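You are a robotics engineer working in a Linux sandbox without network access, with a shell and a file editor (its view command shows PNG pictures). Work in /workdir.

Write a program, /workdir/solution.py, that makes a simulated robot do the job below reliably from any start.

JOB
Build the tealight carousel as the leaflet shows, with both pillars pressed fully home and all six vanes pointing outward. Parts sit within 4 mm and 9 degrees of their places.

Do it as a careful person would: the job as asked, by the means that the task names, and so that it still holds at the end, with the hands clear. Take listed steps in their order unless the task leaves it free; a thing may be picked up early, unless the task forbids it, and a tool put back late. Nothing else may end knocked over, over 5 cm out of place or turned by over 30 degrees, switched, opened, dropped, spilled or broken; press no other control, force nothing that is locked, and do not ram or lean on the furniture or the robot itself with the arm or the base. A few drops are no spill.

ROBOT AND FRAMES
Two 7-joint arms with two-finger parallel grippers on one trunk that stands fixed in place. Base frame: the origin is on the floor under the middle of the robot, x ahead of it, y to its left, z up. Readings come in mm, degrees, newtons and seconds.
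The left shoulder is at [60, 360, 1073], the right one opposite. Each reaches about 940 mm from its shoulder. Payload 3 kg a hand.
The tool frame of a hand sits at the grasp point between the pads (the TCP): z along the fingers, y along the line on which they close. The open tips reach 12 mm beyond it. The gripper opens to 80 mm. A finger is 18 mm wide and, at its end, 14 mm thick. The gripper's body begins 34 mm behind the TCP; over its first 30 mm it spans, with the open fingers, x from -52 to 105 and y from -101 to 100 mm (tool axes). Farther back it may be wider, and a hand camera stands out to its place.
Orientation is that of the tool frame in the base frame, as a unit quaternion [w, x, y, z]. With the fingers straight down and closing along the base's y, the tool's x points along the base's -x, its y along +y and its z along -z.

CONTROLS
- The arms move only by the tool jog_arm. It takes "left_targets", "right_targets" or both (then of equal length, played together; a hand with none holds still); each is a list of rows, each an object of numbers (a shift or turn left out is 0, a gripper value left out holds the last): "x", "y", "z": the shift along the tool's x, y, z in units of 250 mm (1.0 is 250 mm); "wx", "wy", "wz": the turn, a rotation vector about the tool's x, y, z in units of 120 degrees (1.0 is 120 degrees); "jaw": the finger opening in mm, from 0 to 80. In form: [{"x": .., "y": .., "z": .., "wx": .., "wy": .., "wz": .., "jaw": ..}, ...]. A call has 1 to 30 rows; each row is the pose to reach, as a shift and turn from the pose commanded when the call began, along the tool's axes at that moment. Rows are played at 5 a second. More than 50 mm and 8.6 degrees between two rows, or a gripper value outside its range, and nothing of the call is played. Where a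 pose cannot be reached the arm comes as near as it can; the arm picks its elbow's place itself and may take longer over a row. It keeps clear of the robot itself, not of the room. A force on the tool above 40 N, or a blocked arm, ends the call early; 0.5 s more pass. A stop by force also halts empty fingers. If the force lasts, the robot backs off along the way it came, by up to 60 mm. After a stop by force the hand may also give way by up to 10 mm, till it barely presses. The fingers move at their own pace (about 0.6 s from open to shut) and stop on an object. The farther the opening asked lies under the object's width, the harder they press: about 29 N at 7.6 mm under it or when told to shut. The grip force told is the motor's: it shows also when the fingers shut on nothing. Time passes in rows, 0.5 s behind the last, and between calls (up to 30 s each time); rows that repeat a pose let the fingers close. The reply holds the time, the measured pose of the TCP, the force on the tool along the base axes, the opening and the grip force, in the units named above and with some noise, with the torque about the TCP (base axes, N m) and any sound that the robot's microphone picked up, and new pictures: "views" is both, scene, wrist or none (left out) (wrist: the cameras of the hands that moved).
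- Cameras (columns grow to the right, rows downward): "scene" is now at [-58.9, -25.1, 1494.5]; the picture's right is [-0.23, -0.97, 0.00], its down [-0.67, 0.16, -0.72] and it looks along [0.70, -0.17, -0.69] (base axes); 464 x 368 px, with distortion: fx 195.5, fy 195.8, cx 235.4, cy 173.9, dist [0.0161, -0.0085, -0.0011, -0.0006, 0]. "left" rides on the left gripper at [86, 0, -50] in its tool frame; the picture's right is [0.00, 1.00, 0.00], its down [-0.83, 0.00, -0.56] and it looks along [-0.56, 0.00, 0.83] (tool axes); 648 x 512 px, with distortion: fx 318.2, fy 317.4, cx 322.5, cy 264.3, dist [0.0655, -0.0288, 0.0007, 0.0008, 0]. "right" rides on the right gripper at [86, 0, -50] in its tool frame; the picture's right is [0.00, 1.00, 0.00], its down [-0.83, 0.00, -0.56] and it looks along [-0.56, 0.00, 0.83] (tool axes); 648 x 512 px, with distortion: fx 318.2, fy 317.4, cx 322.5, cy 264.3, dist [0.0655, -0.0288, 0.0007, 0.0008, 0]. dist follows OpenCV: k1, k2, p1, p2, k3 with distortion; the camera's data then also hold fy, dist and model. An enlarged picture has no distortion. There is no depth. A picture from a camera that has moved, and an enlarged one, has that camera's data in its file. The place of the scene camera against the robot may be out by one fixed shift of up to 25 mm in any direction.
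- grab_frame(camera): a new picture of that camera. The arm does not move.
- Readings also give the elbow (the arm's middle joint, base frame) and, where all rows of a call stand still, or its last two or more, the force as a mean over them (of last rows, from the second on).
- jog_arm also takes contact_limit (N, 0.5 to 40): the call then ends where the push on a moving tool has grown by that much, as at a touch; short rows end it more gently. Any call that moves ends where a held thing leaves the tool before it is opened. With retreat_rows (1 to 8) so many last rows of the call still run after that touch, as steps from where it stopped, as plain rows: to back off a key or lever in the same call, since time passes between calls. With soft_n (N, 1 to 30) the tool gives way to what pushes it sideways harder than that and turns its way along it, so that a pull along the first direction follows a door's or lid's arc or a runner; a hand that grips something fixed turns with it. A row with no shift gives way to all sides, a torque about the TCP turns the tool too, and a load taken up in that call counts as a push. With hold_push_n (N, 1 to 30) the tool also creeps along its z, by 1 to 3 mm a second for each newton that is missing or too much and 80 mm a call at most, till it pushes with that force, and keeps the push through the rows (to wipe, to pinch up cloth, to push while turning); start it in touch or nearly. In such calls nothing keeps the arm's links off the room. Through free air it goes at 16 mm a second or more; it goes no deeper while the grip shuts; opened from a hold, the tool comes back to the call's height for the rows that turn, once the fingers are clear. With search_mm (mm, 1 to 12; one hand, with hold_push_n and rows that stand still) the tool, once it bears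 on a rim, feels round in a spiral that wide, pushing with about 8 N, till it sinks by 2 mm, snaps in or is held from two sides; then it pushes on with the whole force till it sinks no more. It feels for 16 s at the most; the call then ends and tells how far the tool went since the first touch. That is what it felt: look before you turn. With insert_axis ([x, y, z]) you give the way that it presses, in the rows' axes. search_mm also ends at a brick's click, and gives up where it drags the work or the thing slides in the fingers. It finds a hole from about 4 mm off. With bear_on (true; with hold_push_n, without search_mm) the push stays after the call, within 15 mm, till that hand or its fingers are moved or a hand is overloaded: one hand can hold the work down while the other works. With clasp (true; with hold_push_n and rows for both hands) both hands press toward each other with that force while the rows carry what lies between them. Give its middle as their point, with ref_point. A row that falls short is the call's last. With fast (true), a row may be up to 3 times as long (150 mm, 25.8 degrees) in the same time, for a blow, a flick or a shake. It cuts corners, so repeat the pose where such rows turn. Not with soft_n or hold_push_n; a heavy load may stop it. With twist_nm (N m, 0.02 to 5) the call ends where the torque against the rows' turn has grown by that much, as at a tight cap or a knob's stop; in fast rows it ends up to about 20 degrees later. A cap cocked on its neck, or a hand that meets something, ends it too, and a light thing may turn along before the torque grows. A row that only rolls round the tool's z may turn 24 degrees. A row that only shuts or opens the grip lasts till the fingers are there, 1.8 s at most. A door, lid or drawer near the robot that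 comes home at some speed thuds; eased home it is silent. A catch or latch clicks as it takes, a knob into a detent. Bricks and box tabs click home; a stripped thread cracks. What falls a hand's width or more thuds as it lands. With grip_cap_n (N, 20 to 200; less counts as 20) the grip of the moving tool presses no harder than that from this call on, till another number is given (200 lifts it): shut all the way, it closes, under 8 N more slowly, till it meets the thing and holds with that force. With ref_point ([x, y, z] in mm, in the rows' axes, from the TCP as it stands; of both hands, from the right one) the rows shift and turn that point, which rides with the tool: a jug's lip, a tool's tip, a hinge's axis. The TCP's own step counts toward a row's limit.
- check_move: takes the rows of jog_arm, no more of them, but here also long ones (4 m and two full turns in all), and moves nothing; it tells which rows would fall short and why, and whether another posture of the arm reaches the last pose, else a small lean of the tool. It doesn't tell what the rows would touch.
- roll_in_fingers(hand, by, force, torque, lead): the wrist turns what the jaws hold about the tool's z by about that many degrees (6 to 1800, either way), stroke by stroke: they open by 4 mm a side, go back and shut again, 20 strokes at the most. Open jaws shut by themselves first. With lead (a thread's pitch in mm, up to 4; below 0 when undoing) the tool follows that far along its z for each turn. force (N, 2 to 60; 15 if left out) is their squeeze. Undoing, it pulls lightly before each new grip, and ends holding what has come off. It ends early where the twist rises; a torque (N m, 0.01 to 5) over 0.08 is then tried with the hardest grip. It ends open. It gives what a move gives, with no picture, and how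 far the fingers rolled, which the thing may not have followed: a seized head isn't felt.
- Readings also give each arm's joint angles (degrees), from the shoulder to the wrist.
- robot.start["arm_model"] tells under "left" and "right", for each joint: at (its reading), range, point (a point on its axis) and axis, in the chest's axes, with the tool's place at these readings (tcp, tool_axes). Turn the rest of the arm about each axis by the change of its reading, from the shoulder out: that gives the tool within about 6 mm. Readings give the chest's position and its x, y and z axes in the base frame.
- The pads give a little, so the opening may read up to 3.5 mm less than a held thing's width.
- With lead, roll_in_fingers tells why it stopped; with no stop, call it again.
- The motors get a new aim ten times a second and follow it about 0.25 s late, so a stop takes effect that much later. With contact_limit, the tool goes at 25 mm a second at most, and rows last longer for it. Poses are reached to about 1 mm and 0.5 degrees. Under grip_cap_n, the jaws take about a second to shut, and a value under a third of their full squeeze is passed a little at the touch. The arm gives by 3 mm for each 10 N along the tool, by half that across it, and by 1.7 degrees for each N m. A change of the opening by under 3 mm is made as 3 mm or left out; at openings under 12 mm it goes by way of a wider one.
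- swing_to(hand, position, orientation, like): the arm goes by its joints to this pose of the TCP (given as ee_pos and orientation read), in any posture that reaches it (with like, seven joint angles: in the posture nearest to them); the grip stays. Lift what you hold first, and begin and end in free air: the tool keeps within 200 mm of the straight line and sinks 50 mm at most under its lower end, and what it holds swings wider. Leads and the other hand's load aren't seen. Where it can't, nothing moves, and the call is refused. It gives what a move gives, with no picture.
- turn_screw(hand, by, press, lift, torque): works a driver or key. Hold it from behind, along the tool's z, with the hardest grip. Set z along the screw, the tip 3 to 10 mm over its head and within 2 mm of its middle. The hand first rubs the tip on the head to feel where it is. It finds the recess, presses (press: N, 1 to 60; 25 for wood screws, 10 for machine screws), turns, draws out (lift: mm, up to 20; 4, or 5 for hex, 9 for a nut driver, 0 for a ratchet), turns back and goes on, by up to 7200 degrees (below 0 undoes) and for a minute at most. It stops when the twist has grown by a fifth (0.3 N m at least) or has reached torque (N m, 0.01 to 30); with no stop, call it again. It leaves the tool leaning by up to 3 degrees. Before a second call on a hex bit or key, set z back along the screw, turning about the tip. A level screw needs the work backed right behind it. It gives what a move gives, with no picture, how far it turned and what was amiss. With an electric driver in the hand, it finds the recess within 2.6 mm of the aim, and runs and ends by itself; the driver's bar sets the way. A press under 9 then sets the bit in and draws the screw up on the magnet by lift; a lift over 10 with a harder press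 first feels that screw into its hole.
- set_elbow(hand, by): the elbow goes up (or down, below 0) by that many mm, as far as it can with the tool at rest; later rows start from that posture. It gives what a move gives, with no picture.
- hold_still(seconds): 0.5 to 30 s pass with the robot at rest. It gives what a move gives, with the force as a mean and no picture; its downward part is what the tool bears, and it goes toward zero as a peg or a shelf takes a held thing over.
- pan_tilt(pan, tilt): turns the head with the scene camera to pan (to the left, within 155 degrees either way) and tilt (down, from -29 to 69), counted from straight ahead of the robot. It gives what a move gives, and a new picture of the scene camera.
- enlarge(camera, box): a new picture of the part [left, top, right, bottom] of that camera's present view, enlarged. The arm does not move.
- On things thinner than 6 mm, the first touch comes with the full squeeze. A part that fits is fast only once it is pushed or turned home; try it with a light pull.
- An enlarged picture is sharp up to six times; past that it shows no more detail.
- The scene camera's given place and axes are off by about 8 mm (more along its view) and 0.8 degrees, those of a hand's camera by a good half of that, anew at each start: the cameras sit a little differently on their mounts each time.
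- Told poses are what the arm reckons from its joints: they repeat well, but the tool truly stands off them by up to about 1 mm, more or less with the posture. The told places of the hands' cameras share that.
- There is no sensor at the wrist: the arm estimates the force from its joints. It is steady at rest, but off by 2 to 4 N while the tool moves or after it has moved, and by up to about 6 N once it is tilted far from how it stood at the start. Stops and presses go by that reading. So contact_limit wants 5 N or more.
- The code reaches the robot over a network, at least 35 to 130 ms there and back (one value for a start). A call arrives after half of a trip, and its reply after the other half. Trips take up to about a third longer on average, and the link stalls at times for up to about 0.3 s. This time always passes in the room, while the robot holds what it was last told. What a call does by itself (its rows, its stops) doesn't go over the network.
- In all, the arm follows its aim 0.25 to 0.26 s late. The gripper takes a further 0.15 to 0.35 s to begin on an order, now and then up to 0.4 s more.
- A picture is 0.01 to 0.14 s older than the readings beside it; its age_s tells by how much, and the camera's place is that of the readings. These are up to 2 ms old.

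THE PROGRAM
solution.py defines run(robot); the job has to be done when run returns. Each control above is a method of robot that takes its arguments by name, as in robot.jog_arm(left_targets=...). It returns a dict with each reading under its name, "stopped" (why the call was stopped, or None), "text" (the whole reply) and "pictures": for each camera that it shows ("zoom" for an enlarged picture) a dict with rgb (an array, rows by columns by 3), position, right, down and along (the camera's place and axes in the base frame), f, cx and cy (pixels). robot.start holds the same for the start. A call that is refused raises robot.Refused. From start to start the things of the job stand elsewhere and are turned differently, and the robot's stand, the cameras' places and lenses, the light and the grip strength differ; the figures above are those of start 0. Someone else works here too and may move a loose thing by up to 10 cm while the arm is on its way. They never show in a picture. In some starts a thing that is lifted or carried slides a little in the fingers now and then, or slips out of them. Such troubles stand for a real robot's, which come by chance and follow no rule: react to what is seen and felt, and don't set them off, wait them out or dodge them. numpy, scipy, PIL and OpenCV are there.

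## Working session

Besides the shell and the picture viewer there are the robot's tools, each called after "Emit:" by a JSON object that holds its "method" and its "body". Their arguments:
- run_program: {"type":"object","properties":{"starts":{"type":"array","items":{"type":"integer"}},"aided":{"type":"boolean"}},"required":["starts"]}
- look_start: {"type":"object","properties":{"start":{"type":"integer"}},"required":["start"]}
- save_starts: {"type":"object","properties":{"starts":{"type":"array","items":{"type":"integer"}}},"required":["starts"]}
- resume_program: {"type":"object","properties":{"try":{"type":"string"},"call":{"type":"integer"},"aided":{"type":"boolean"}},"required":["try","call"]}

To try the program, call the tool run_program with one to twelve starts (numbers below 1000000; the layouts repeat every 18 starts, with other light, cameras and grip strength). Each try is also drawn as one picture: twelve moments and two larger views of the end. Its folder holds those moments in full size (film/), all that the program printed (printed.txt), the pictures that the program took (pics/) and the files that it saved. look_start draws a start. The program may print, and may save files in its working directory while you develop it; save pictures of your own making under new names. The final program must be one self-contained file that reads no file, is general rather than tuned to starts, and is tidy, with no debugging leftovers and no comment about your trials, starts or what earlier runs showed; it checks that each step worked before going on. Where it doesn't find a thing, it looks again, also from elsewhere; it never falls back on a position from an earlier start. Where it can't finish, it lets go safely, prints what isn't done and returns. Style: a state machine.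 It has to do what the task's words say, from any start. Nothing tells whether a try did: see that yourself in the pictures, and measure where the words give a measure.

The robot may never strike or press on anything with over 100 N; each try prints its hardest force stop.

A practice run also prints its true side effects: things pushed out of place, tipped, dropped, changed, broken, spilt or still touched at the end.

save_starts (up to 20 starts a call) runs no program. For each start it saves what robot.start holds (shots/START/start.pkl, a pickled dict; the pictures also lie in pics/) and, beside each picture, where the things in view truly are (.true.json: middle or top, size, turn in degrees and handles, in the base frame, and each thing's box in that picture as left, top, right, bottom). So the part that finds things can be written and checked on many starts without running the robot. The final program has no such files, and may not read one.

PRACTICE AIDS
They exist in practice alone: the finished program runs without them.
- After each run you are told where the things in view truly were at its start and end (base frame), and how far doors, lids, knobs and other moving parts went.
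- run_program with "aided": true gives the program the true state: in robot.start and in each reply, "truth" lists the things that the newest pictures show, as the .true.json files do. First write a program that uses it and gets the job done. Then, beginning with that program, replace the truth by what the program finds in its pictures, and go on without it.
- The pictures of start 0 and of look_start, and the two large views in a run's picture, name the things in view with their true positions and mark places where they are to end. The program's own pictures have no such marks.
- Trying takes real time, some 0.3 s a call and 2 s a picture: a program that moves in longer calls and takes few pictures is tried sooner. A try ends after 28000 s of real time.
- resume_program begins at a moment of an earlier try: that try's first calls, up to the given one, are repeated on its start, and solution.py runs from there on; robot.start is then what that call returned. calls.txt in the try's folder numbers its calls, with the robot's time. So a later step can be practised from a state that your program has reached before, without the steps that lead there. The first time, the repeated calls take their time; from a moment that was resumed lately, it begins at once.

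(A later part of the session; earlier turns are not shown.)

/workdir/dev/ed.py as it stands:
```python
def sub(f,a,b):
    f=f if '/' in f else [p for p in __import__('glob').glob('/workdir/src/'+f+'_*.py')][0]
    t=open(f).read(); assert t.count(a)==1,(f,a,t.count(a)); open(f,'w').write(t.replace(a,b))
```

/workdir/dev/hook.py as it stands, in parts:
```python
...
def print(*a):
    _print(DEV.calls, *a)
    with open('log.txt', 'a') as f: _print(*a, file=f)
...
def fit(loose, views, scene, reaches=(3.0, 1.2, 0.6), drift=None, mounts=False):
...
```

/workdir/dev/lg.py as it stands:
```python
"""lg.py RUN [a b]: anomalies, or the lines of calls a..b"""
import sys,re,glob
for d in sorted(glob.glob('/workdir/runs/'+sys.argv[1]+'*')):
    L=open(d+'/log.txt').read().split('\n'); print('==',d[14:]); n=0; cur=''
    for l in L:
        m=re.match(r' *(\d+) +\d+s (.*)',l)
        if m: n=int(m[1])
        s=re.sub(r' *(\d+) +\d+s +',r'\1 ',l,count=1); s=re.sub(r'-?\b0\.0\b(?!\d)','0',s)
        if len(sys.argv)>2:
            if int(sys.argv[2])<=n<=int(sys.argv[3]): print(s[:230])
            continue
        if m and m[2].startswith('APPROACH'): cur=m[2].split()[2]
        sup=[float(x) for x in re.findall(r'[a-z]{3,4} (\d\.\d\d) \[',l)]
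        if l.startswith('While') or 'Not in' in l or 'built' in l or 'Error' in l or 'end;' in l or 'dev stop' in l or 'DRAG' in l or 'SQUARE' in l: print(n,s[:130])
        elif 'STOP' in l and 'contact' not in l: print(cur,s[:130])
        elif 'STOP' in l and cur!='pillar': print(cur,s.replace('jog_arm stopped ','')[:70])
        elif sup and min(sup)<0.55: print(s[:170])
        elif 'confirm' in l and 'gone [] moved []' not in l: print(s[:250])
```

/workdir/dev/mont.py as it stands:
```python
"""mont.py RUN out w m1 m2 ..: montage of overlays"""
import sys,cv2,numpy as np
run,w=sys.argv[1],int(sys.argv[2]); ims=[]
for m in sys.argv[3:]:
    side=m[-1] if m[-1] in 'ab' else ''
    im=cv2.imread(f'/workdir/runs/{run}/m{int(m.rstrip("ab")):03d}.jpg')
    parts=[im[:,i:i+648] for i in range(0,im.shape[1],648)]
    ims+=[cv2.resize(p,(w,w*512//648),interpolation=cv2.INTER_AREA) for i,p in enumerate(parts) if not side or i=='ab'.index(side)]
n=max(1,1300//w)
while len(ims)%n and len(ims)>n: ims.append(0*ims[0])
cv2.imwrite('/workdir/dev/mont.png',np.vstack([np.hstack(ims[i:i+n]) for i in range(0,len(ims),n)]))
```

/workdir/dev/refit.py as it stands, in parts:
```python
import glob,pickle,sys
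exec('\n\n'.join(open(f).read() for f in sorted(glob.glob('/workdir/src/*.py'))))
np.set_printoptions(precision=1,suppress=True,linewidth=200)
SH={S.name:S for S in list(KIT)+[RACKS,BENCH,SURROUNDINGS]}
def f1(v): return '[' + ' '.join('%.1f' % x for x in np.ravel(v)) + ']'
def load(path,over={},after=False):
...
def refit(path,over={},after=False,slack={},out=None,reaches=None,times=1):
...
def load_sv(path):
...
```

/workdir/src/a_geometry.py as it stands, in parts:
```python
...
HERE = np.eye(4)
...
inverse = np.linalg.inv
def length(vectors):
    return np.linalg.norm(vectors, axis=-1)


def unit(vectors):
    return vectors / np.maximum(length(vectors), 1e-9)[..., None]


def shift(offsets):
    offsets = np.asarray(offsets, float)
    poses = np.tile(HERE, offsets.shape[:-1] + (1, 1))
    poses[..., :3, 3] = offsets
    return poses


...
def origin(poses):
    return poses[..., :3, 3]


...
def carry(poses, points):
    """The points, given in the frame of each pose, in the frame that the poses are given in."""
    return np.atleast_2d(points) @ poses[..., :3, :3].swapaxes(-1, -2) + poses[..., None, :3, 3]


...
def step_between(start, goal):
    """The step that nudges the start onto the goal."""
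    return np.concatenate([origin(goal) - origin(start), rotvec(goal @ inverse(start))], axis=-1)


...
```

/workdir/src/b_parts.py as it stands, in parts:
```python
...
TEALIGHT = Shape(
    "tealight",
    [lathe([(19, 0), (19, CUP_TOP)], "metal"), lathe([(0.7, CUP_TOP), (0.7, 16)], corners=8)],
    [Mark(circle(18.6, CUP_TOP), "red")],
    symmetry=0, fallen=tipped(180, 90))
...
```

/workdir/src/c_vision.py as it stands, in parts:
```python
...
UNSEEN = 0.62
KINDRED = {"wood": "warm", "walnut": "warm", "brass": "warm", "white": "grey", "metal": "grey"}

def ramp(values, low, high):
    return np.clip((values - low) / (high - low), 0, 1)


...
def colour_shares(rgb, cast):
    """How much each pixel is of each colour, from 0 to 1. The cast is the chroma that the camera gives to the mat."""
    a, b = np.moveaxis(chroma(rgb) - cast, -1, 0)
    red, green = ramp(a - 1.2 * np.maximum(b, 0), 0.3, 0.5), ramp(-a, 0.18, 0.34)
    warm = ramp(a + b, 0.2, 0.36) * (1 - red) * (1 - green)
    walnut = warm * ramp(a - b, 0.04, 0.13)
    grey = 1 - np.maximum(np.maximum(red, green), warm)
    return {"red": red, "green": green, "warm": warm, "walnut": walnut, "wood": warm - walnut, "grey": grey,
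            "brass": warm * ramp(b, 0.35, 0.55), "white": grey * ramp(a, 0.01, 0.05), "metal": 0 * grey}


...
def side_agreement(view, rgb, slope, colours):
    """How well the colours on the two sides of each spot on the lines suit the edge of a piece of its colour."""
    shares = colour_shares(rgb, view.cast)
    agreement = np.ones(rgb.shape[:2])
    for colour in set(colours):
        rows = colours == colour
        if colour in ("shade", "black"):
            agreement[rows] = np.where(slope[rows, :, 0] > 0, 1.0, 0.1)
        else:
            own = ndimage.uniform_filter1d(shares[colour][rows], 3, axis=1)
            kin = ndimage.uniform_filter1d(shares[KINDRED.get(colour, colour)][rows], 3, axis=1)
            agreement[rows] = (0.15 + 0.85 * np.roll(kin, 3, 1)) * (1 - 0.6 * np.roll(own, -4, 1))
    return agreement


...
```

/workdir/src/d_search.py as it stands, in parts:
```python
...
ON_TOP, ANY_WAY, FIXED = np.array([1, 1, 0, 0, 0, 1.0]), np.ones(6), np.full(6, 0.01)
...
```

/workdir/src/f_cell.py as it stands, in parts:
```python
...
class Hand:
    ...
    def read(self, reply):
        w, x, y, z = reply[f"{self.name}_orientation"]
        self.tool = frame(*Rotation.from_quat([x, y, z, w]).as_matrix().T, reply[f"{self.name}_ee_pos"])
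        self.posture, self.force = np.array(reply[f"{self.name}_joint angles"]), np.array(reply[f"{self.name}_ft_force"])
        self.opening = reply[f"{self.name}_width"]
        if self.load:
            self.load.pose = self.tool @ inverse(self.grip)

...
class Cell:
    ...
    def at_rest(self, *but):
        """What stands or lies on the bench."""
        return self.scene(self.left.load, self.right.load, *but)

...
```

```bash
cd /workdir && grep -n "TEALIGHT\|PADS\|def finger\|def pad" -A2 src/b_parts.py | head -60; cat > dev/t27.py <<'E'
exec(open('/workdir/dev/refit.py').read())
run=sys.argv[1]
cp=pickle.load(open(sorted(glob.glob(f'/workdir/runs/{run}/cp*.pkl'))[0],'rb'))
for m,k in cp['hands']: print('mount',f1(step_between(HERE,m)),k)
print({h:(cp['start']['pictures'][h]['f']) for h in ('left','right')})
for m in sys.argv[2:]:
    loose,views,scene,d=load(f'/workdir/runs/{run}/m{int(m):03d}.pkl',after=True)
    v=views[0]; name,tool,op=[h for h in d['hands'] if h[0]==v.hand][0]
    T=[b for b in loose if b.shape is TEALIGHT][0]
    print(m,'in tool',f1(carry(inverse(tool),T.centre)),'opening',op,'focal',v.focal)
    for k in (-4,0,4,8,12):
        p=T.pose; T.pose=shift(k*unit(T.centre-origin(v.pose)))@p
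        s=fit({T:(3,1,3,1,6,1)},[v],scene,(3,1.2,.6))[0][T]; print('   ',k,'%.2f'%s,f1(carry(inverse(tool),T.centre))); T.pose=p
E
python3 dev/t27.py 022_start12 2 4 19 30 41 45; for r in 6 7 10; do python3 dev/t27.py 022_start$r 2; done
```

```text
100:        return self.seat is None and self.shape in (TEALIGHT, BEAM, HUB, VANE)
101-
102-    @property
--
127:TEALIGHT = Shape(
128-    "tealight",
129-    [lathe([(19, 0), (19, CUP_TOP)], "metal"), lathe([(0.7, CUP_TOP), (0.7, 16)], corners=8)],
--
218:def finger(side, opening):
219-    pose = about(Z, 90.0 - 90 * side) @ shift((0, opening / 2, 0))
220-    return [box((-9.2, 9.2), (-PAD_TIP, 5.5), (0, 14), pose=pose @ about(X, -90.0), rounding=4.5),
--
239:OPEN_PADS = Shape("pads", [
240-    Lump(np.array([(s * x, y, z) for x, z in PAD_EDGE for s in (-1, 1) for y in (40, 48.9)]), "black", about(Z, side))
241-    for side in (0.0, 180.0)])
mount [1.4 -0.4 2.0 0.2 -0.0 0.1] [0.  0.2]
mount [-3.9 0.3 4.5 -0.3 0.6 0.2] [-0.   0.2]
{'left': 318.2, 'right': 318.2}
2 in tool [1.4 0.0 11.3] opening 36.7 focal 710.6
    -4 0.79 [3.7 0.1 9.9]
    0 0.79 [3.1 0.1 10.3]
    4 0.78 [2.3 0.1 10.8]
    8 0.72 [1.0 0.1 11.5]
    12 0.70 [-2.6 0.1 13.8]
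4 in tool [1.2 0.1 11.5] opening 36.7 focal 585.0
    -4 0.74 [3.0 -0.2 10.4]
    0 0.69 [1.3 0.1 11.4]
    4 0.68 [1.0 0.1 11.6]
    8 0.67 [0.3 0.2 12.1]
    12 0.66 [-2.4 0.5 13.7]
19 in tool [5.0 0.6 10.0] opening 36.7 focal 574.1
    -4 0.65 [7.9 1.3 7.5]
    0 0.63 [7.0 1.1 8.3]
    4 0.66 [5.5 0.9 9.6]
    8 0.48 [3.9 0.6 10.4]
    12 0.54 [-2.2 0.3 16.4]
30 in tool [5.2 0.6 7.2] opening 36.7 focal 692.0
    -4 0.80 [6.3 0.6 5.6]
    0 0.80 [6.1 0.6 5.9]
    4 0.80 [5.2 0.7 7.2]
    8 0.80 [4.9 0.6 7.5]
    12 0.51 [-0.3 0.7 12.6]
41 in tool [6.0 0.7 6.7] opening 36.7 focal 564.9
    -4 0.67 [7.0 1.0 6.1]
    0 0.67 [6.3 0.8 6.6]
    4 0.66 [5.6 0.7 7.0]
    8 0.65 [4.1 0.5 8.0]
    12 0.62 [-1.7 0.5 11.5]
45 in tool [7.7 1.3 5.5] opening 36.7 focal 687.3
    -4 0.74 [8.7 1.3 4.1]
    0 0.75 [8.3 1.3 4.6]
    4 0.76 [7.6 1.4 5.6]
    8 0.76 [7.2 1.3 5.9]
    12 0.70 [6.2 1.8 6.7]
mount [0.9 -2.5 4.5 -0.0 -0.0 0.2] [-0.   0.1]
mount [1.9 2.3 -10.7 0.2 -0.1 0.6] [-0.1  0.1]
{'left': 318.2, 'right': 318.2}
2 in tool [0.1 0.1 11.2] opening 36.8 focal 839.1
    -4 0.87 [1.0 0.2 10.6]
    0 0.86 [0.4 0.1 11.0]
    4 0.79 [0.1 0.1 11.3]
    8 0.76 [-0.2 0.1 11.5]
    12 0.76 [-0.5 0.1 11.7]
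mount [0.5 -1.8 0.9 0.5 -0.2 -0.6] [0.  0.1]
mount [-3.4 0.7 -0.5 -0.5 0.5 0.0] [0.  0.1]
{'left': 318.2, 'right': 318.2}
2 in tool [-0.0 0.3 11.7] opening 36.6 focal 732.4
    -4 0.90 [0.4 0.2 11.5]
    0 0.90 [0.1 0.2 11.6]
    4 0.90 [-0.0 0.2 11.7]
    8 0.90 [-0.2 0.2 11.8]
    12 0.84 [-1.5 0.3 13.8]
mount [-2.8 -2.3 -2.8 -0.6 0.3 0.2] [0.  0.2]
mount [-2.3 3.4 6.1 -0.1 -0.1 -0.2] [0.  0.1]
{'left': 318.2, 'right': 318.2}
2 in tool [1.6 -0.1 11.0] opening 36.8 focal 674.7
    -4 0.72 [4.9 0.3 8.8]
    0 0.75 [4.2 0.6 9.9]
    4 0.75 [3.6 0.4 10.4]
    8 0.73 [2.5 0.3 11.2]
    12 0.64 [-1.0 -0.4 13.6]
```

```bash
cd /workdir && sed -n 60,135p src/b_parts.py; python3 - <<'E'
import cv2,numpy as np
a=cv2.imread('/workdir/runs/022_start12/m018.jpg'); b=cv2.imread('/workdir/runs/022_start12/m045.jpg')
f=lambda a:cv2.resize(a[110:400,140:510],None,fx=1.75,fy=1.75,interpolation=cv2.INTER_CUBIC)
cv2.imwrite('/workdir/dev/mont.png',np.hstack([f(a),f(b)]))
E
```

```text
                points = points - 0.5 * unit(points - piece.centre)
            else:
                points = piece.centre + np.concatenate([(piece.corners - piece.centre) * k for k in (0.95, 0.5)])
            if piece.colour not in ("shade", "metal"):
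                found.setdefault(piece.colour, []).append(points)
        found = {colour: RANDOM.permutation(np.concatenate(points)) for colour, points in found.items()}
        weights = {colour: len(points) ** 0.5 for colour, points in found.items()}
        return {colour: found[colour][:int(64 * w / sum(weights.values()))] for colour, w in weights.items()}


class Body:
    """A thing at a pose. Once built in it knows its seat; while it is held, grip is the tool's pose in its frame."""

    def __init__(self, shape, pose):
        self.shape, self.pose, self.seat, self.grip = shape, pose, None, None

    @property
    def pivot(self):
        """The frame in which it is apt to shift and turn."""
        return shift(origin(self.pose)) if self.grip is None else self.pose @ self.grip

    @property
    def riders(self):
        """The parts that are built directly on it."""
        return [seat.part for seat in self.seat.children if seat.part] if self.seat else []

    @property
    def markers(self):
        """The riders that show how it is turned."""
        return [rider for rider in self.riders if rider.shape in (TREE, VANE)]

    def move_to(self, pose, but=()):
        """Moves it together with what is built on it."""
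        for rider in self.riders:
            if rider not in but:
                rider.move_to(pose @ inverse(self.pose) @ rider.pose, but)
        self.pose = pose

    @property
    def may_be_brushed(self):
        return self.seat is None and self.shape in (TEALIGHT, BEAM, HUB, VANE)

    @property
    def centre(self):
        return carry(self.pose, self.shape.centre)[0]

    @property
    def solids(self):
        return self.shape.solids.at(self.pose)


def tipped(*degrees):
    return [about(Y, a)[:3, 2] for a in degrees]


RACK_TOP = 23.8
BASE_TOP, RING_HEIGHT = 24.3, 5.5
RINGS = [(x, y) for x in (-40.0, 40.0) for y in (-61.0, 61.0)]
PILLAR_X = 72.0
BASE = Shape(
    "base",
    [lathe([(98, 1), (99.7, 3.8), (99.7, BASE_TOP - 2), (97.4, BASE_TOP)], "walnut", corners=48)]
    + [lathe([(21.7, BASE_TOP), (21.7, BASE_TOP + RING_HEIGHT)], "brass", ring) for ring in RINGS],
    [hole(3, BASE_TOP, (0, 0), 1.5)] + [hole(4.05, BASE_TOP, (x, 0), 1.5) for x in (-PILLAR_X, PILLAR_X)],
    symmetry=2)

CUP_TOP = 14.5
TEALIGHT = Shape(
    "tealight",
    [lathe([(19, 0), (19, CUP_TOP)], "metal"), lathe([(0.7, CUP_TOP), (0.7, 16)], corners=8)],
    [Mark(circle(18.6, CUP_TOP), "red")],
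    symmetry=0, fallen=tipped(180, 90))

DISC_TOP, TREE_X, SPINDLE_TOP = 32.5, 30.0, 210.0
TURNTABLE = Shape(
    "turntable",
```

View /workdir/dev/mont.png

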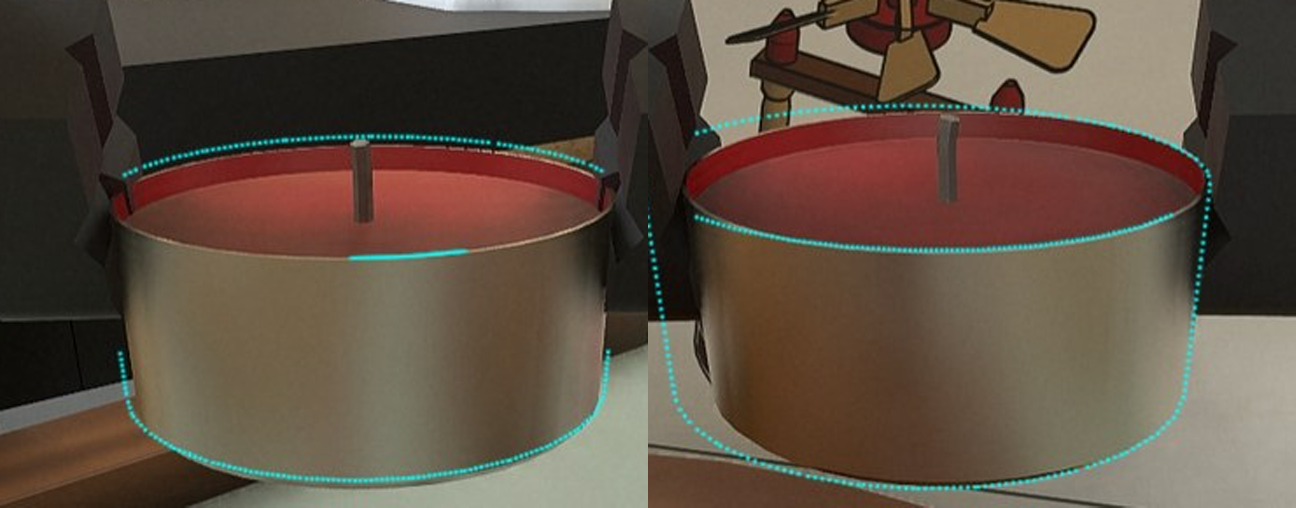

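```bash
cd /workdir && python3 - <<'E'
exec(open('/workdir/dev/ed.py').read())
sub('c','''        else:
            own = ndimage''','''        elif colour != "metal":
            own = ndimage''')
sub('c',', "white": "grey", "metal": "grey"}',', "white": "grey"}')
sub('c',''', "white": grey * ramp(a, 0.01, 0.05), "metal": 0 * grey}''',''', "white": grey * ramp(a, 0.01, 0.05)}''')
sub('c','''< 75''','''< (75 if piece.colour == "shade" else 85)''')
E
grep -n '"metal"' src/*.py; (python3 dev/t28.py 022_start12 022_start10 > /tmp/a.txt &  python3 dev/t28.py 022_start6 022_start7 > /tmp/b.txt; wait); cat /tmp/a.txt /tmp/b.txt
```

```text
src/b_parts.py:63:            if piece.colour not in ("shade", "metal"):
src/b_parts.py:129:    [lathe([(19, 0), (19, CUP_TOP)], "metal"), lathe([(0.7, CUP_TOP), (0.7, 16)], corners=8)],
src/c_vision.py:149:        elif colour != "metal":
('022_start10', False, 1) 5 spread [1.1 0.6 4.1 2.5 1.4] moved [-0.4 -0.7 -1.4 -1.3 -0.9] sup 0.93 min 0.89
('022_start10', False, 2) 4 spread [0.3 0.2 0.1 0.1] moved [0.1 -0.6 0.7 0.0] sup 0.97 min 0.97
('022_start10', True, 1) 7 spread [3.0 1.5 3.2 2.9 1.5 0.8 2.3] moved [-1.5 -0.5 -0.0 0.3 -1.8 -1.3 -0.3] sup 0.88 min 0.66
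('022_start10', True, 2) 10 spread [0.8 1.0 1.0 6.8 0.7 0.8 0.5 0.6 0.4 0.6] moved [0.5 -0.1 -0.6 1.8 0.4 -1.1 -0.6 -0.7 0.8 -0.9] sup 0.83 min 0.51
('022_start12', False, 1) 9 spread [1.1 3.0 6.7 1.1 3.4 4.2 0.9 1.3 4.7] moved [-1.1 -0.6 4.9 -0.1 3.2 4.5 -0.5 -0.6 0.5] sup 0.92 min 0.86
('022_start12', False, 2) 3 spread [0.2 0.4 0.1] moved [0.1 0.3 -0.2] sup 0.97 min 0.97
('022_start12', True, 1) 10 spread [2.0 1.7 2.4 3.4 2.6 1.6 1.7 4.3 0.9 2.0] moved [-1.9 1.5 2.3 -1.4 -0.5 1.5 1.5 -2.3 0.2 -0.7] sup 0.89 min 0.86
('022_start12', True, 2) 10 spread [2.1 1.1 5.3 2.5 3.2 3.4 1.2 0.5 1.5 2.3] moved [0.4 -0.9 2.8 0.8 0.3 0.1 0.5 -0.4 2.1 0.5] sup 0.84 min 0.80
('022_start6', False, 1) 4 spread [4.2 1.3 1.2 2.9] moved [-0.7 -0.0 -0.3 0.1] sup 0.94 min 0.92
('022_start6', False, 2) 4 spread [0.2 0.3 0.1 0.2] moved [-0.2 -0.4 -0.0 0.1] sup 0.97 min 0.96
('022_start6', True, 1) 4 spread [1.0 2.9 2.0 2.1] moved [-1.0 -0.9 -0.7 -0.1] sup 0.90 min 0.87
('022_start6', True, 2) 8 spread [0.5 0.5 0.7 1.5 0.5 0.4 0.8 0.5] moved [-1.0 -0.7 0.7 -0.3 -1.2 -0.4 1.0 0.1] sup 0.86 min 0.81
('022_start7', False, 1) 5 spread [2.4 1.6 3.0 4.0 2.2] moved [-1.3 -1.3 -0.2 -1.6 -1.2] sup 0.94 min 0.91
('022_start7', False, 2) 4 spread [0.5 0.1 0.1 0.2] moved [-0.2 0.4 0.1 -0.6] sup 0.98 min 0.97
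('022_start7', True, 1) 6 spread [0.2 0.2 1.6 0.1 1.4 1.0] moved [-1.2 -0.2 -0.9 -0.3 -0.8 -0.3] sup 0.94 min 0.85
('022_start7', True, 2) 8 spread [0.3 0.7 0.2 0.1 0.5 0.5 0.7 1.0] moved [0.1 0.1 0.4 -0.1 -0.6 -0.3 -0.3 -0.9] sup 0.87 min 0.82
```

```bash
cd /workdir && cat > dev/t29.py <<'E'
# convergence of fits from perturbed starts, and support at true and false poses
import os,glob,pickle,sys
src='\n\n'.join(open(f).read() for f in sorted(glob.glob('/workdir/src/*.py')))
for a,b in eval(os.environ.get('SUB','[]')): assert a in src,a; src=src.replace(a,b)
exec(src); exec('\n'.join(open('/workdir/dev/refit.py').read().split('\n')[2:]))
rng=np.random.default_rng(1); R={}
files=[f for run in ('022_start12','022_start10','022_start6','022_start7','021_start11','021_start16') for i,f in enumerate(sorted(glob.glob(f'/workdir/runs/{run}/m*.pkl'))) if i%int(os.environ.get('EVERY',5))==0 and not (run.endswith('12') and i>32)]
for f in files:
    loose,views,scene,d=load(f,after=True); T=list(loose)[-1]; held=T.grip is not None
    if T.shape.name not in os.environ.get('ONLY',T.shape.name): continue
    P={b:b.pose for b in loose}; out=[]; sup=[]; ray=unit(T.centre-origin(views[0].pose)); side=unit(np.cross(ray,rng.normal(size=3)))
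    for k in (-3*ray+side,3*ray-side,30*side):
        for b in loose: b.pose=P[b]
        T.pose=shift(k)@T.pose
        for _ in range(2): s=fit(loose,views,scene,d['reaches'],d['drift'])[0][T]
        out.append(T.centre); sup.append(s)
    R.setdefault((T.shape.name,len(views)),[]).append((length(out[0]-out[1]),max(sup[:2]),sup[2]))
for k,v in sorted(R.items()): v=np.array(v); print('%-10s %d n=%2d spread med %.2f mean %.2f | true mean %.2f min %.2f | false mean %.2f max %.2f'%(*k,len(v),np.median(v[:,0]),v[:,0].mean(),v[:,1].mean(),v[:,1].min(),v[:,2].mean(),v[:,2].max()))
v=np.concatenate(list(R.values())); print('ALL spread med %.2f mean %.2f true mean %.2f p5 %.2f false mean %.2f p95 %.2f'%(np.median(v[:,0]),v[:,0].mean(),v[:,1].mean(),np.percentile(v[:,1],5),v[:,2].mean(),np.percentile(v[:,2],95)))
E
export OMP_NUM_THREADS=1 OPENBLAS_NUM_THREADS=1
(time python3 dev/t29.py > /tmp/a.txt) 2>&1 | grep real & SUB='[("strength = size /","strength = np.maximum(size - 2 * np.median(size), 0) /")]' python3 dev/t29.py > /tmp/b.txt; wait; cat /tmp/a.txt /tmp/b.txt
```

```text
real	0m42.146s
beam       1 n= 4 spread med 0.36 mean 1.56 | true mean 0.90 min 0.87 | false mean 0.28 max 0.33
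beam       2 n= 5 spread med 0.35 mean 0.38 | true mean 0.87 min 0.85 | false mean 0.33 max 0.40
finial     1 n= 4 spread med 1.08 mean 1.28 | true mean 0.93 min 0.89 | false mean 0.18 max 0.22
finial     2 n= 6 spread med 0.49 mean 0.53 | true mean 0.91 min 0.75 | false mean 0.16 max 0.20
hub        1 n= 2 spread med 0.11 mean 0.11 | true mean 0.93 min 0.92 | false mean 0.43 max 0.49
hub        2 n= 4 spread med 0.04 mean 0.04 | true mean 0.91 min 0.89 | false mean 0.35 max 0.37
pillar     1 n= 2 spread med 5.47 mean 5.47 | true mean 0.90 min 0.89 | false mean 0.33 max 0.48
pillar     2 n=10 spread med 0.32 mean 0.35 | true mean 0.95 min 0.93 | false mean 0.23 max 0.32
tealight   1 n=15 spread med 1.19 mean 1.25 | true mean 0.95 min 0.89 | false mean 0.45 max 0.62
tealight   2 n=18 spread med 0.35 mean 0.67 | true mean 0.91 min 0.80 | false mean 0.48 max 0.62
tree       1 n= 6 spread med 4.51 mean 4.81 | true mean 0.79 min 0.46 | false mean 0.21 max 0.26
tree       2 n= 6 spread med 0.59 mean 0.64 | true mean 0.81 min 0.73 | false mean 0.25 max 0.33
turntable  1 n= 6 spread med 4.82 mean 4.87 | true mean 0.92 min 0.90 | false mean 0.33 max 0.46
turntable  2 n= 4 spread med 0.49 mean 0.83 | true mean 0.95 min 0.90 | false mean 0.23 max 0.30
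vane       1 n=20 spread med 0.45 mean 1.58 | true mean 0.92 min 0.87 | false mean 0.23 max 0.34
vane       2 n=23 spread med 0.53 mean 0.64 | true mean 0.94 min 0.90 | false mean 0.24 max 0.37
ALL spread med 0.50 mean 1.29 true mean 0.91 p5 0.80 false mean 0.30 p95 0.52
beam       1 n= 4 spread med 0.48 mean 1.69 | true mean 0.90 min 0.87 | false mean 0.15 max 0.18
beam       2 n= 5 spread med 0.49 mean 0.47 | true mean 0.83 min 0.80 | false mean 0.23 max 0.28
finial     1 n= 4 spread med 1.14 mean 1.25 | true mean 0.92 min 0.85 | false mean 0.14 max 0.16
finial     2 n= 6 spread med 0.49 mean 0.59 | true mean 0.89 min 0.73 | false mean 0.10 max 0.15
hub        1 n= 2 spread med 0.12 mean 0.12 | true mean 0.92 min 0.92 | false mean 0.26 max 0.32
hub        2 n= 4 spread med 0.04 mean 0.05 | true mean 0.88 min 0.83 | false mean 0.21 max 0.28
pillar     1 n= 2 spread med 5.66 mean 5.66 | true mean 0.83 min 0.83 | false mean 0.23 max 0.34
pillar     2 n=10 spread med 0.40 mean 0.46 | true mean 0.91 min 0.86 | false mean 0.13 max 0.17
tealight   1 n=15 spread med 2.10 mean 1.95 | true mean 0.87 min 0.79 | false mean 0.32 max 0.62
tealight   2 n=18 spread med 0.28 mean 0.61 | true mean 0.84 min 0.67 | false mean 0.28 max 0.62
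tree       1 n= 6 spread med 4.56 mean 4.99 | true mean 0.76 min 0.41 | false mean 0.16 max 0.19
tree       2 n= 6 spread med 0.60 mean 0.73 | true mean 0.76 min 0.67 | false mean 0.17 max 0.27
turntable  1 n= 6 spread med 4.83 mean 4.94 | true mean 0.90 min 0.87 | false mean 0.19 max 0.31
turntable  2 n= 4 spread med 0.63 mean 0.79 | true mean 0.89 min 0.82 | false mean 0.14 max 0.17
vane       1 n=20 spread med 0.53 mean 1.68 | true mean 0.91 min 0.84 | false mean 0.16 max 0.27
vane       2 n=23 spread med 0.50 mean 0.67 | true mean 0.92 min 0.85 | false mean 0.16 max 0.34
ALL spread med 0.62 mean 1.41 true mean 0.88 p5 0.73 false mean 0.20 p95 0.40
```

```bash
cd /workdir && sed -n '/    def vantage/,$p' src/g_planner.py; python3 dev/lg.py 022_start6 160 232 | cut -c1-200
```

```text
    def vantage(self, hand, points, subject, keep_clear, distance=190.0, count=4000):
        """Postures from which the hand's camera sees the points from low down, crosswise to the other hand's camera.

        The subject doesn't count as hiding them. The other arm must be free to take the postures to keep clear.
        """
        cell, other, centre = self.cell, self.cell.other(hand), points.mean(0)
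        distances = distance * RANDOM.uniform(1, 2.3, count)
        sights = about(Z, RANDOM.uniform(-150, 150, count)) @ about(Y, RANDOM.uniform(12, 80, count))
        rolls = RANDOM.uniform(-40, 40, count) + RANDOM.choice([0, 0, 180], count)
        cameras = (shift(centre) @ sights @ frame(Y, Z, X) @ shift(np.outer(-distances, Z)) @ about(Z, rolls)
                   @ about(X, RANDOM.uniform(-18, 0, count)))
        tools = cameras @ inverse(hand.mount)
        tools = tools[hand.arm.may_reach(tools) & ((tools[:, 1, 3] - centre[1]) * hand.side > 50)]
        postures, reached = hand.arm.solve(tools)
        postures = np.concatenate([hand.posture[None], postures[reached]])
        hands = [other.solids(posture) for posture in (other.posture, *keep_clear)]
        others = joined([body.solids for body in cell.at_rest()] + hands)
        usable = clearances(hand.solids(postures), others, 30.0).min(1) >= 30
        usable[0] = clearances(hand.solids(postures[:1]), joined(hands), 30.0).min() >= 25
        postures, stays = postures[usable], np.flatnonzero(usable) == 0
        cameras = hand.arm.forward(postures) @ hand.mount
        eyes = origin(cameras)
        costs = length(eyes - centre) / 250 + 0.3 * hand.arm.strain(postures) - 0.3 * stays
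        costs += 1.5 * np.square(unit(eyes - centre) @ np.array([unit((origin(other.camera) - centre) * (1, 1, 0)), Z]).T).sum(1)
        screens = cell.at_rest(subject) + other.bodies()
        for point in points:
            local = carry(inverse(cameras), point)[:, 0]
            away = local[:, :2] / np.maximum(local[:, 2:], 1)
            outside = (np.abs(away[:, 0]) > 0.85) | (away[:, 1] < -0.7) | (away[:, 1] > 0.35)
            hidden = np.zeros(len(eyes), bool)
            for _, _, enter, leave in lumps_on_rays(point, eyes, screens):
                hidden |= (enter < 1) & (leave > np.maximum(enter, 0.03))
            costs += np.where(outside, 6, 4 * hidden) / len(points)
        return postures[np.argsort(costs)[:3]]
== 022_start6
163 m025 base 0.81 [-0.2 0.2 0 0 0 0.3] | turn 0.96 [-0.5 -0.2 0 0 -0.3 -0.1] misfit [0.2 -0.1 0.5] drift [-0.3 0 -0.1]
163 APPROACH left tree cost 12.4 at [905.1 101.5 795.2] tilt 33 w 14.8 skew [-27.5 0 0] part tilt 0
169 m026 tree 0.79 [0.5 -0.4 0.1 0.3 -0.3 0.1] drift 
170 slide left off [-0.4 1.0 0.1 -0.1 -0.1 -0.1] F [0.8 0.3 0.4] [2.1 -1.1 -0.5]
172 slide left off [0.4 -0.2 -1.4 0.1 0.1 0] F [0.9 -1.2 3.0] [1.0 -1.1 -0.2]
174 m027 tree 0.62 [0 0 0 0 0 0] drift 
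174 PUT_DOWN left cost 6.3 opening 12.5
179 m028 tree 0.38 [0 0 0 0 0 0] drift 
180 slide left off [-0.8 -0.2 3.7 -4.3 -0.9 0.1] F [-0.2 1.3 2.1] [0.5 0.4 0.3]
182 slide left off [-3.8 9.7 -38.4 -0.2 0 0] F [0.4 0.4 0.4] [0.1 0.8 -0.5]
182 APPROACH right tree cost 2.7 at [746.9 67.7 781.9] tilt 16 w 21.0 skew [-8.9 0 0] part tilt 0
189 m029 tree 0.93 [-0.6 0.7 0.1 0.9 -0.5 -1.0] drift 
194 m030 tree 0.88 [0.1 1.0 -0.2 6.2 -0.4 0.1] drift 
194 INSERT right cost 0.6 opening 20.2
202 m031 turn 0.96 [0.3 -0.4 0.1 -0.2 0 0.2] | tree 0.85 [-0.3 0.1 0.1 0 0.6 0] misfit [0.4 31.0 0.5] drift [0.2 -0.4 -0.4]
206 m032 turn 0.94 [-0.2 -0.1 0 0.1 -0.1 0.1] | tree 0.85 [0.1 0 0 0 -0.3 0] misfit [0.3 10.0 0.3] drift [0 -0.4 -0.3]
207 slide right off [0.2 0 0.8 0.3 -0.1 -0.2] F [-0.5 0 0.3] [0.2 0.8 2.3]
212 m033 turn 0.95 [0 -0.2 -0.1 -0.1 -1.2 0] | tree 0.88 [-0.2 -0.1 -0.1 0.1 -1.9 0.1] misfit [0.7 0.6 0.8] drift [0 -0.5 -0.5]
212 SPIN 
217 m034 turn 0.92 [-0.3 0.4 0 0 -0.2 -0.4] drift 
224 m035 turn 0.93 [1.0 -0.3 -0.1 -0.1 1.5 4.1] drift 
224 APPROACH right tree cost 1.4 at [661.6 -130.8 780.8] tilt 20 w 21.0 skew [0 0 0] part tilt 0
230 m036 tree 0.40 [0.2 -0.7 0 0.2 0 0] drift 
While in state 'approach': the tree is not where it was.
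230 RECOVER 
230 SURVEY 
```

```bash
cd /workdir && python3 dev/lg.py 022_start12 473 531 | cut -c1-180; python3 dev/mont.py 022_start12 640 71 72
```

```text
== 022_start12
473 m064 base 0.87 [0.1 0.2 0.1 0 0 -0.2] | teal 0.81 [0.1 -0.1 -1.1 -0.3 0.3 0] misfit [0.5 0.2 0.2] drift [0 -0.3 0.1]
473 APPROACH left turntable cost 2.2 at [936.2 182.3 910.9] tilt 38 w 5.6 skew [0 0 0] part tilt 29
478 m065 turn 0.95 [0.6 4.3 0 -0.1 0.1 0.2] drift 
483 m066 turn 0.94 [-0.5 0.2 -0.6 -0.3 -0.1 0.2] drift 
483 INSERT left cost 4.4 opening 5.4
490 m067 base 0.68 [1.6 -0.2 0.1 0 0 -0.1] | turn 0.84 [0.8 0.1 -1.4 0 -0.3 0] misfit [2.5 46.0 0.3] drift [1.4 -0.2 0.7]
494 m068 base 0.66 [0.3 0.1 0.1 0 0 0] | turn 0.80 [0.6 0.1 0 0 -0.3 0] misfit [0.5 24.1 0.3] drift [1.5 -0.1 0.8]
495 STOP jog_arm stopped in row 9 (left hand): contact
495 slide left off [-0.1 0 19.9 -0.1 -0.4 0.2] F [2.0 0.8 -0.6] [2.5 -0.2 0.2]
499 m069 base 0.69 [0.1 0 0.1 0 0 0] | turn 0.79 [0.1 0 -0.1 0 0.4 0] misfit [2.6 24.3 0.6] drift [1.5 0.1 0.8]
503 m070 base 0.66 [-0.1 0 0 0 0 0] | turn 0.77 [0 0 0 0 0 0] misfit [0.6 25.5 0.1] drift [1.4 0 0.8]
504 STOP jog_arm stopped in row 7 (left hand): contact
504 slide left off [-0.1 0.2 20.1 0 -0.1 0.1] F [2.2 1.0 -4.3] [3.7 0.2 -1.7]
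508 m071 base 0.69 [0.1 0 0.1 0 0 0] | turn 0.80 [0 0 -0.1 0 0.1 0] misfit [1.0 24.3 0.3] drift [1.5 0.1 0.9]
512 m072 base 0.67 [-0.1 0 0 0 0 0] | turn 0.81 [0 0 0.1 0 0 0] misfit [1.6 25.1 0.4] drift [1.4 0.1 0.9]
516 m073 base 0.68 [-0.1 0 0 0 0 0] | turn 0.80 [-0.1 0 -0.2 0 0 0] misfit [1.0 24.7 0.3] drift [1.3 0.1 0.9]
517 STOP jog_arm stopped in row 7 (left hand): contact
517 slide left off [0.4 0 20.3 0.1 -0.4 0.1] F [3.5 1.1 -3.2] [2.1 2.1 -1.3]
521 m074 base 0.69 [0 0 0 0 0 0] | turn 0.79 [-0.1 0 -0.1 0 0.1 0] misfit [1.1 23.9 0.3] drift [1.3 0.1 0.9]
525 m075 base 0.65 [0 0 0 0 0 0] | turn 0.81 [0 0 -0.1 0 0 0] misfit [1.2 24.7 0.3] drift [1.3 0.1 0.9]
529 m076 base 0.65 [0 0 0 0 0 0] | turn 0.80 [0 0 0 0 0 0] misfit [1.2 24.5 0.4] drift [1.3 0.1 1.0]
530 STOP jog_arm stopped in row 8 (left hand): contact
530 slide left off [-0.1 -0.1 20.1 -0.5 -0.3 0] F [2.4 1.2 -3.6] [3.3 -0.9 -1.1]
While in state 'insert': the turntable won't go in.
531 RECOVER 
```

View /workdir/dev/mont.png

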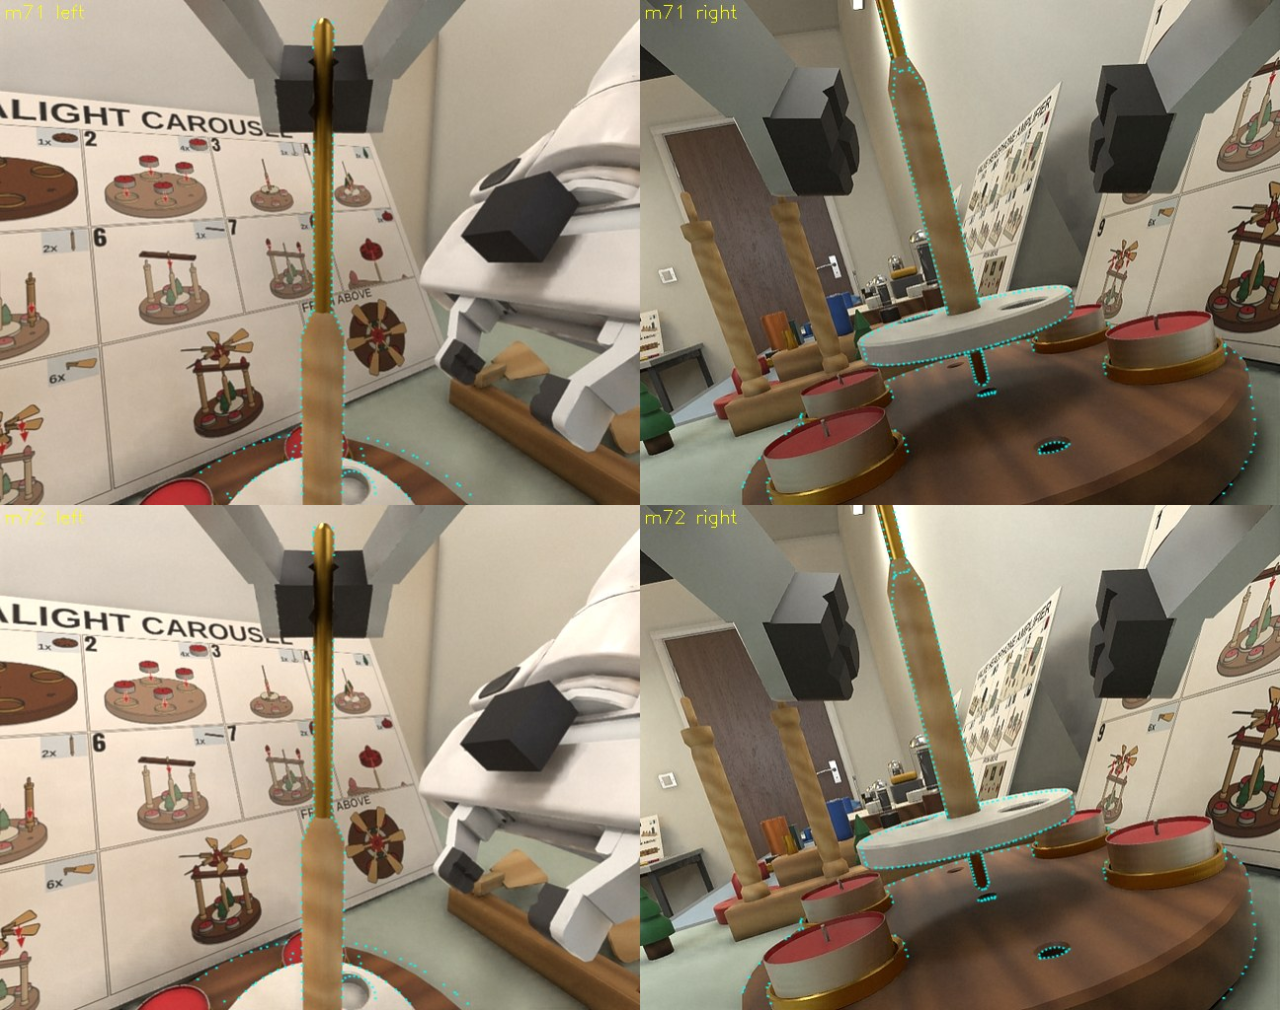

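```bash
cd /workdir && cat dev/t22.py; ls runs/022_start12/sv*; ls shots/12 shots/12/pics; python3 - <<'E'
import pickle,numpy as np
np.set_printoptions(precision=4,suppress=True,linewidth=200)
for s in (12,7,5):
    st=pickle.load(open(f'/workdir/shots/{s}/start.pkl','rb'))
    print(s,st['chest position'],st['chest axes'])
    for h in('left','right'):
        p=st['pictures'][h]; print(h,{k:v for k,v in p.items() if k!='rgb'}); print(st[h+'_ee_pos'],st[h+'_orientation'],st['arm_model'][h]['tcp'],st['arm_model'][h]['tool_axes'])
E
```

```text
exec(open('/workdir/dev/refit.py').read())
run=sys.argv[1]
cp=pickle.load(open(sorted(glob.glob(f'runs/{run}/cp*.pkl'))[0],'rb')); P=[p for n,p in cp['parts'] if n=='base'][0]
V=[]; base=Body(BASE,P); seen=set()
for f in sorted(glob.glob(f'runs/{run}/m*.pkl')):
    loose,vs,scene,d=load(f,after=True)
    if not any(x.shape is BASE for x in loose): continue
    for v in vs:
        key=tuple(origin(v.pose).round(-1))
        if v.hand=='left' and key not in seen:
            seen.add(key); v.blockers+=[x for x in scene if x.shape is not BASE]; V.append(v)
            p0=base.pose; s=fit({base:(3,3,3,.1,.1,.1)},[v],[base],(6.,4.,2.,1.,.6),{v.hand:0.01})[0][base]
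            T=d['hands'][0][1]; loc=carry(inverse(v.pose),origin(P))[0]
            print(f[-8:-4],'%.2f'%s,'d',f1(step_between(p0,base.pose)[:3]),'in cam',f1((origin(base.pose)-origin(p0))@v.pose[:3,:3]),'at',f1(loc),'tool',f1(origin(T)),'z',f1(T[:3,2]*10),'x',f1(T[:3,0]*10)); base.pose=p0
s,e=fit({base:FIXED},V,[base],(6.,4.,2.,1.,.6),{'left':0.01},mounts=True)
print(s[base],f1(step_between(HERE,e['left'])))
runs/022_start12/sv027.pkl
runs/022_start12/sv099.pkl
runs/022_start12/sv160.pkl
runs/022_start12/sv302.pkl
runs/022_start12/sv358.pkl
runs/022_start12/sv430.pkl
runs/022_start12/sv561.pkl
shots/12:
pics
start.pkl

shots/12/pics:
000_left.json
000_left.png
000_left.true.json
000_right.json
000_right.png
000_right.true.json
000_scene.json
000_scene.png
000_scene.true.json
12 [0.1, 0.1, 1073.0] [[1.0, 0.0, 0.0], [0.0, 1.0, 0.0], [0.0, 0.0, 1.0]]
left {'position': array([ 346.4,  556.2, 1117.2]), 'right': array([-0.0011,  1.    ,  0.0008]), 'down': array([0.8258, 0.0004, 0.5641]), 'along': array([ 0.5641,  0.0013, -0.8257]), 'f': 318.2, 'cx': 322.5, 'cy': 264.3, 'fy': 317.4, 'dist': array([ 0.0655, -0.0288,  0.0007,  0.0008,  0.    ]), 'model': 'radial', 'age_s': 0.033}
[432.4, 555.3, 1067.9] [0.001, -0.001, 1.0, 0.0] [432.2, 555.5, -5.0] [[-1.0, -0.0019, -0.0009], [-0.0019, 1.0, -0.0003], [0.0009, -0.0003, -1.0]]
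right {'position': array([ 333.2, -389.3, 1066.1]), 'right': array([0.0009, 1.    , 0.0009]), 'down': array([ 0.8265, -0.0013,  0.5629]), 'along': array([ 0.5629,  0.0002, -0.8265]), 'f': 318.2, 'cx': 322.5, 'cy': 264.3, 'fy': 317.4, 'dist': array([ 0.0655, -0.0288,  0.0007,  0.0008,  0.    ]), 'model': 'radial', 'age_s': 0.045}
[420.4, -389.6, 1016.5] [0.0, 0.0, 1.0, 0.0] [420.3, -389.5, -56.6] [[-1.0, -0.0001, 0.0001], [-0.0001, 1.0, -0.0002], [-0.0001, -0.0002, -1.0]]
7 [-0.1, 0.1, 1073.1] [[1.0, 0.0, 0.0], [0.0, 1.0, 0.0], [0.0, 0.0, 1.0]]
left {'position': array([ 320.7,   51.6, 1137.9]), 'right': array([0.0008, 1.    , 0.0007]), 'down': array([ 0.8274, -0.0011,  0.5617]), 'along': array([ 0.5617,  0.0001, -0.8274]), 'f': 318.2, 'cx': 322.5, 'cy': 264.3, 'fy': 317.4, 'dist': array([ 0.0655, -0.0288,  0.0007,  0.0008,  0.    ]), 'model': 'radial', 'age_s': 0.038}
[407.1, 52.1, 1088.2] [0.0, 0.0, 1.0, 0.0] [407.1, 52.1, 15.3] [[-1.0, 0.0003, 0.0001], [0.0003, 1.0, 0.0001], [-0.0001, 0.0001, -1.0]]
right {'position': array([ 373.7, -389.6, 1079.9]), 'right': array([ 0.0031,  1.    , -0.0002]), 'down': array([ 0.8271, -0.0025,  0.5621]), 'along': array([ 0.5621, -0.002 , -0.8271]), 'f': 318.2, 'cx': 322.5, 'cy': 264.3, 'fy': 317.4, 'dist': array([ 0.0655, -0.0288,  0.0007,  0.0008,  0.    ]), 'model': 'radial', 'age_s': 0.046}
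[459.3, -390.2, 1030.4] [0.0, 0.002, 1.0, 0.0] [459.2, -390.2, -42.8] [[-1.0, 0.0027, -0.0004], [0.0027, 1.0, -0.0007], [0.0004, -0.0007, -1.0]]
5 [-0.1, 0.1, 1073.2] [[1.0, 0.0, 0.0], [0.0, 1.0, 0.0], [0.0, 0.0, 1.0]]
left {'position': array([ 341.9,  560.8, 1038.1]), 'right': array([-0.0005,  1.    ,  0.0004]), 'down': array([0.8282, 0.0002, 0.5605]), 'along': array([ 0.5605,  0.0006, -0.8282]), 'f': 318.2, 'cx': 322.5, 'cy': 264.3, 'fy': 317.4, 'dist': array([ 0.0655, -0.0288,  0.0007,  0.0008,  0.    ]), 'model': 'radial', 'age_s': 0.11}
[428.2, 561.7, 988.6] [0.0, 0.0, 1.0, 0.0] [428.1, 561.6, -84.4] [[-1.0, -0.0002, 0.0007], [-0.0002, 1.0, -0.0001], [-0.0007, -0.0001, -1.0]]
right {'position': array([ 412.3, -453.4, 1101.8]), 'right': array([ 0.0003,  1.    , -0.0002]), 'down': array([ 0.8285, -0.0001,  0.5599]), 'along': array([ 0.5599, -0.0004, -0.8285]), 'f': 318.2, 'cx': 322.5, 'cy': 264.3, 'fy': 317.4, 'dist': array([ 0.0655, -0.0288,  0.0007,  0.0008,  0.    ]), 'model': 'radial', 'age_s': 0.084}
[497.6, -453.8, 1052.1] [-0.001, 0.0, 1.0, 0.0] [497.6, -453.8, -21.0] [[-1.0, 0.0006, 0.0016], [0.0006, 1.0, -0.0008], [-0.0016, -0.0008, -1.0]]
```

```bash
cd /workdir && cat > dev/t30.py <<'E'
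exec(open('/workdir/dev/refit.py').read())
import json
run=sys.argv[1]; s=int(run.split('start')[1])
truth=[t for f in glob.glob(f'/workdir/shots/{s%18}/pics/000_scene.true.json') for t in json.load(open(f))]
cp=pickle.load(open(sorted(glob.glob(f'runs/{run}/cp*.pkl'))[0],'rb'))
for n,p in cp['parts']:
    c=carry(p,SH[n].centre)[0]; t=min(truth,key=lambda t:length(np.array(t.get('centre',(0,0,0)))-c)); d=c-t['centre']
    if length(d)<12: print(n,f1(c),'off truth',f1(d))
for f in sorted(glob.glob(f'runs/{run}/sv*.pkl'))[1:4]:
    b,views=load_sv(f); c=b.cell; bodies=[c.fixtures[0]]+[p for p in c.at_rest() if p in c.parts and p.shape is not TEALIGHT]
    for v in views:
        p0=v.pose; sup,e=fit(dict.fromkeys(bodies,FIXED),[v],c.scene(),(6.,4.,2.,1.),mounts=True); E=e[v.hand]; at=np.array([0,0,380.]); d=carry(E,at)[0]-at
        print(f[-7:-4],v.hand,'sup %.2f'%np.mean(list(sup.values())),'eye',f1(origin(p0)),'x',f1(p0[:3,0]),'err',f1(step_between(HERE,E)),'at 380',f1(d),'world',f1(p0[:3,:3]@d))
E
python3 dev/t30.py 022_start12
```

```text
Traceback (most recent call last):
  File "/workdir/dev/t30.py", line 7, in <module>
    c=carry(p,SH[n].centre)[0]; t=min(truth,key=lambda t:length(np.array(t.get('centre',(0,0,0)))-c)); d=c-t['centre']
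                                  ~~~^^^^^^^^^^^^^^^^^^^^^^^^^^^^^^^^^^^^^^^^^^^^^^^^^^^^^^^^^^^^^^^^
  File "/workdir/dev/t30.py", line 7, in <lambda>
    c=carry(p,SH[n].centre)[0]; t=min(truth,key=lambda t:length(np.array(t.get('centre',(0,0,0)))-c)); d=c-t['centre']
                                                                         ^^^^^
AttributeError: 'str' object has no attribute 'get'
```

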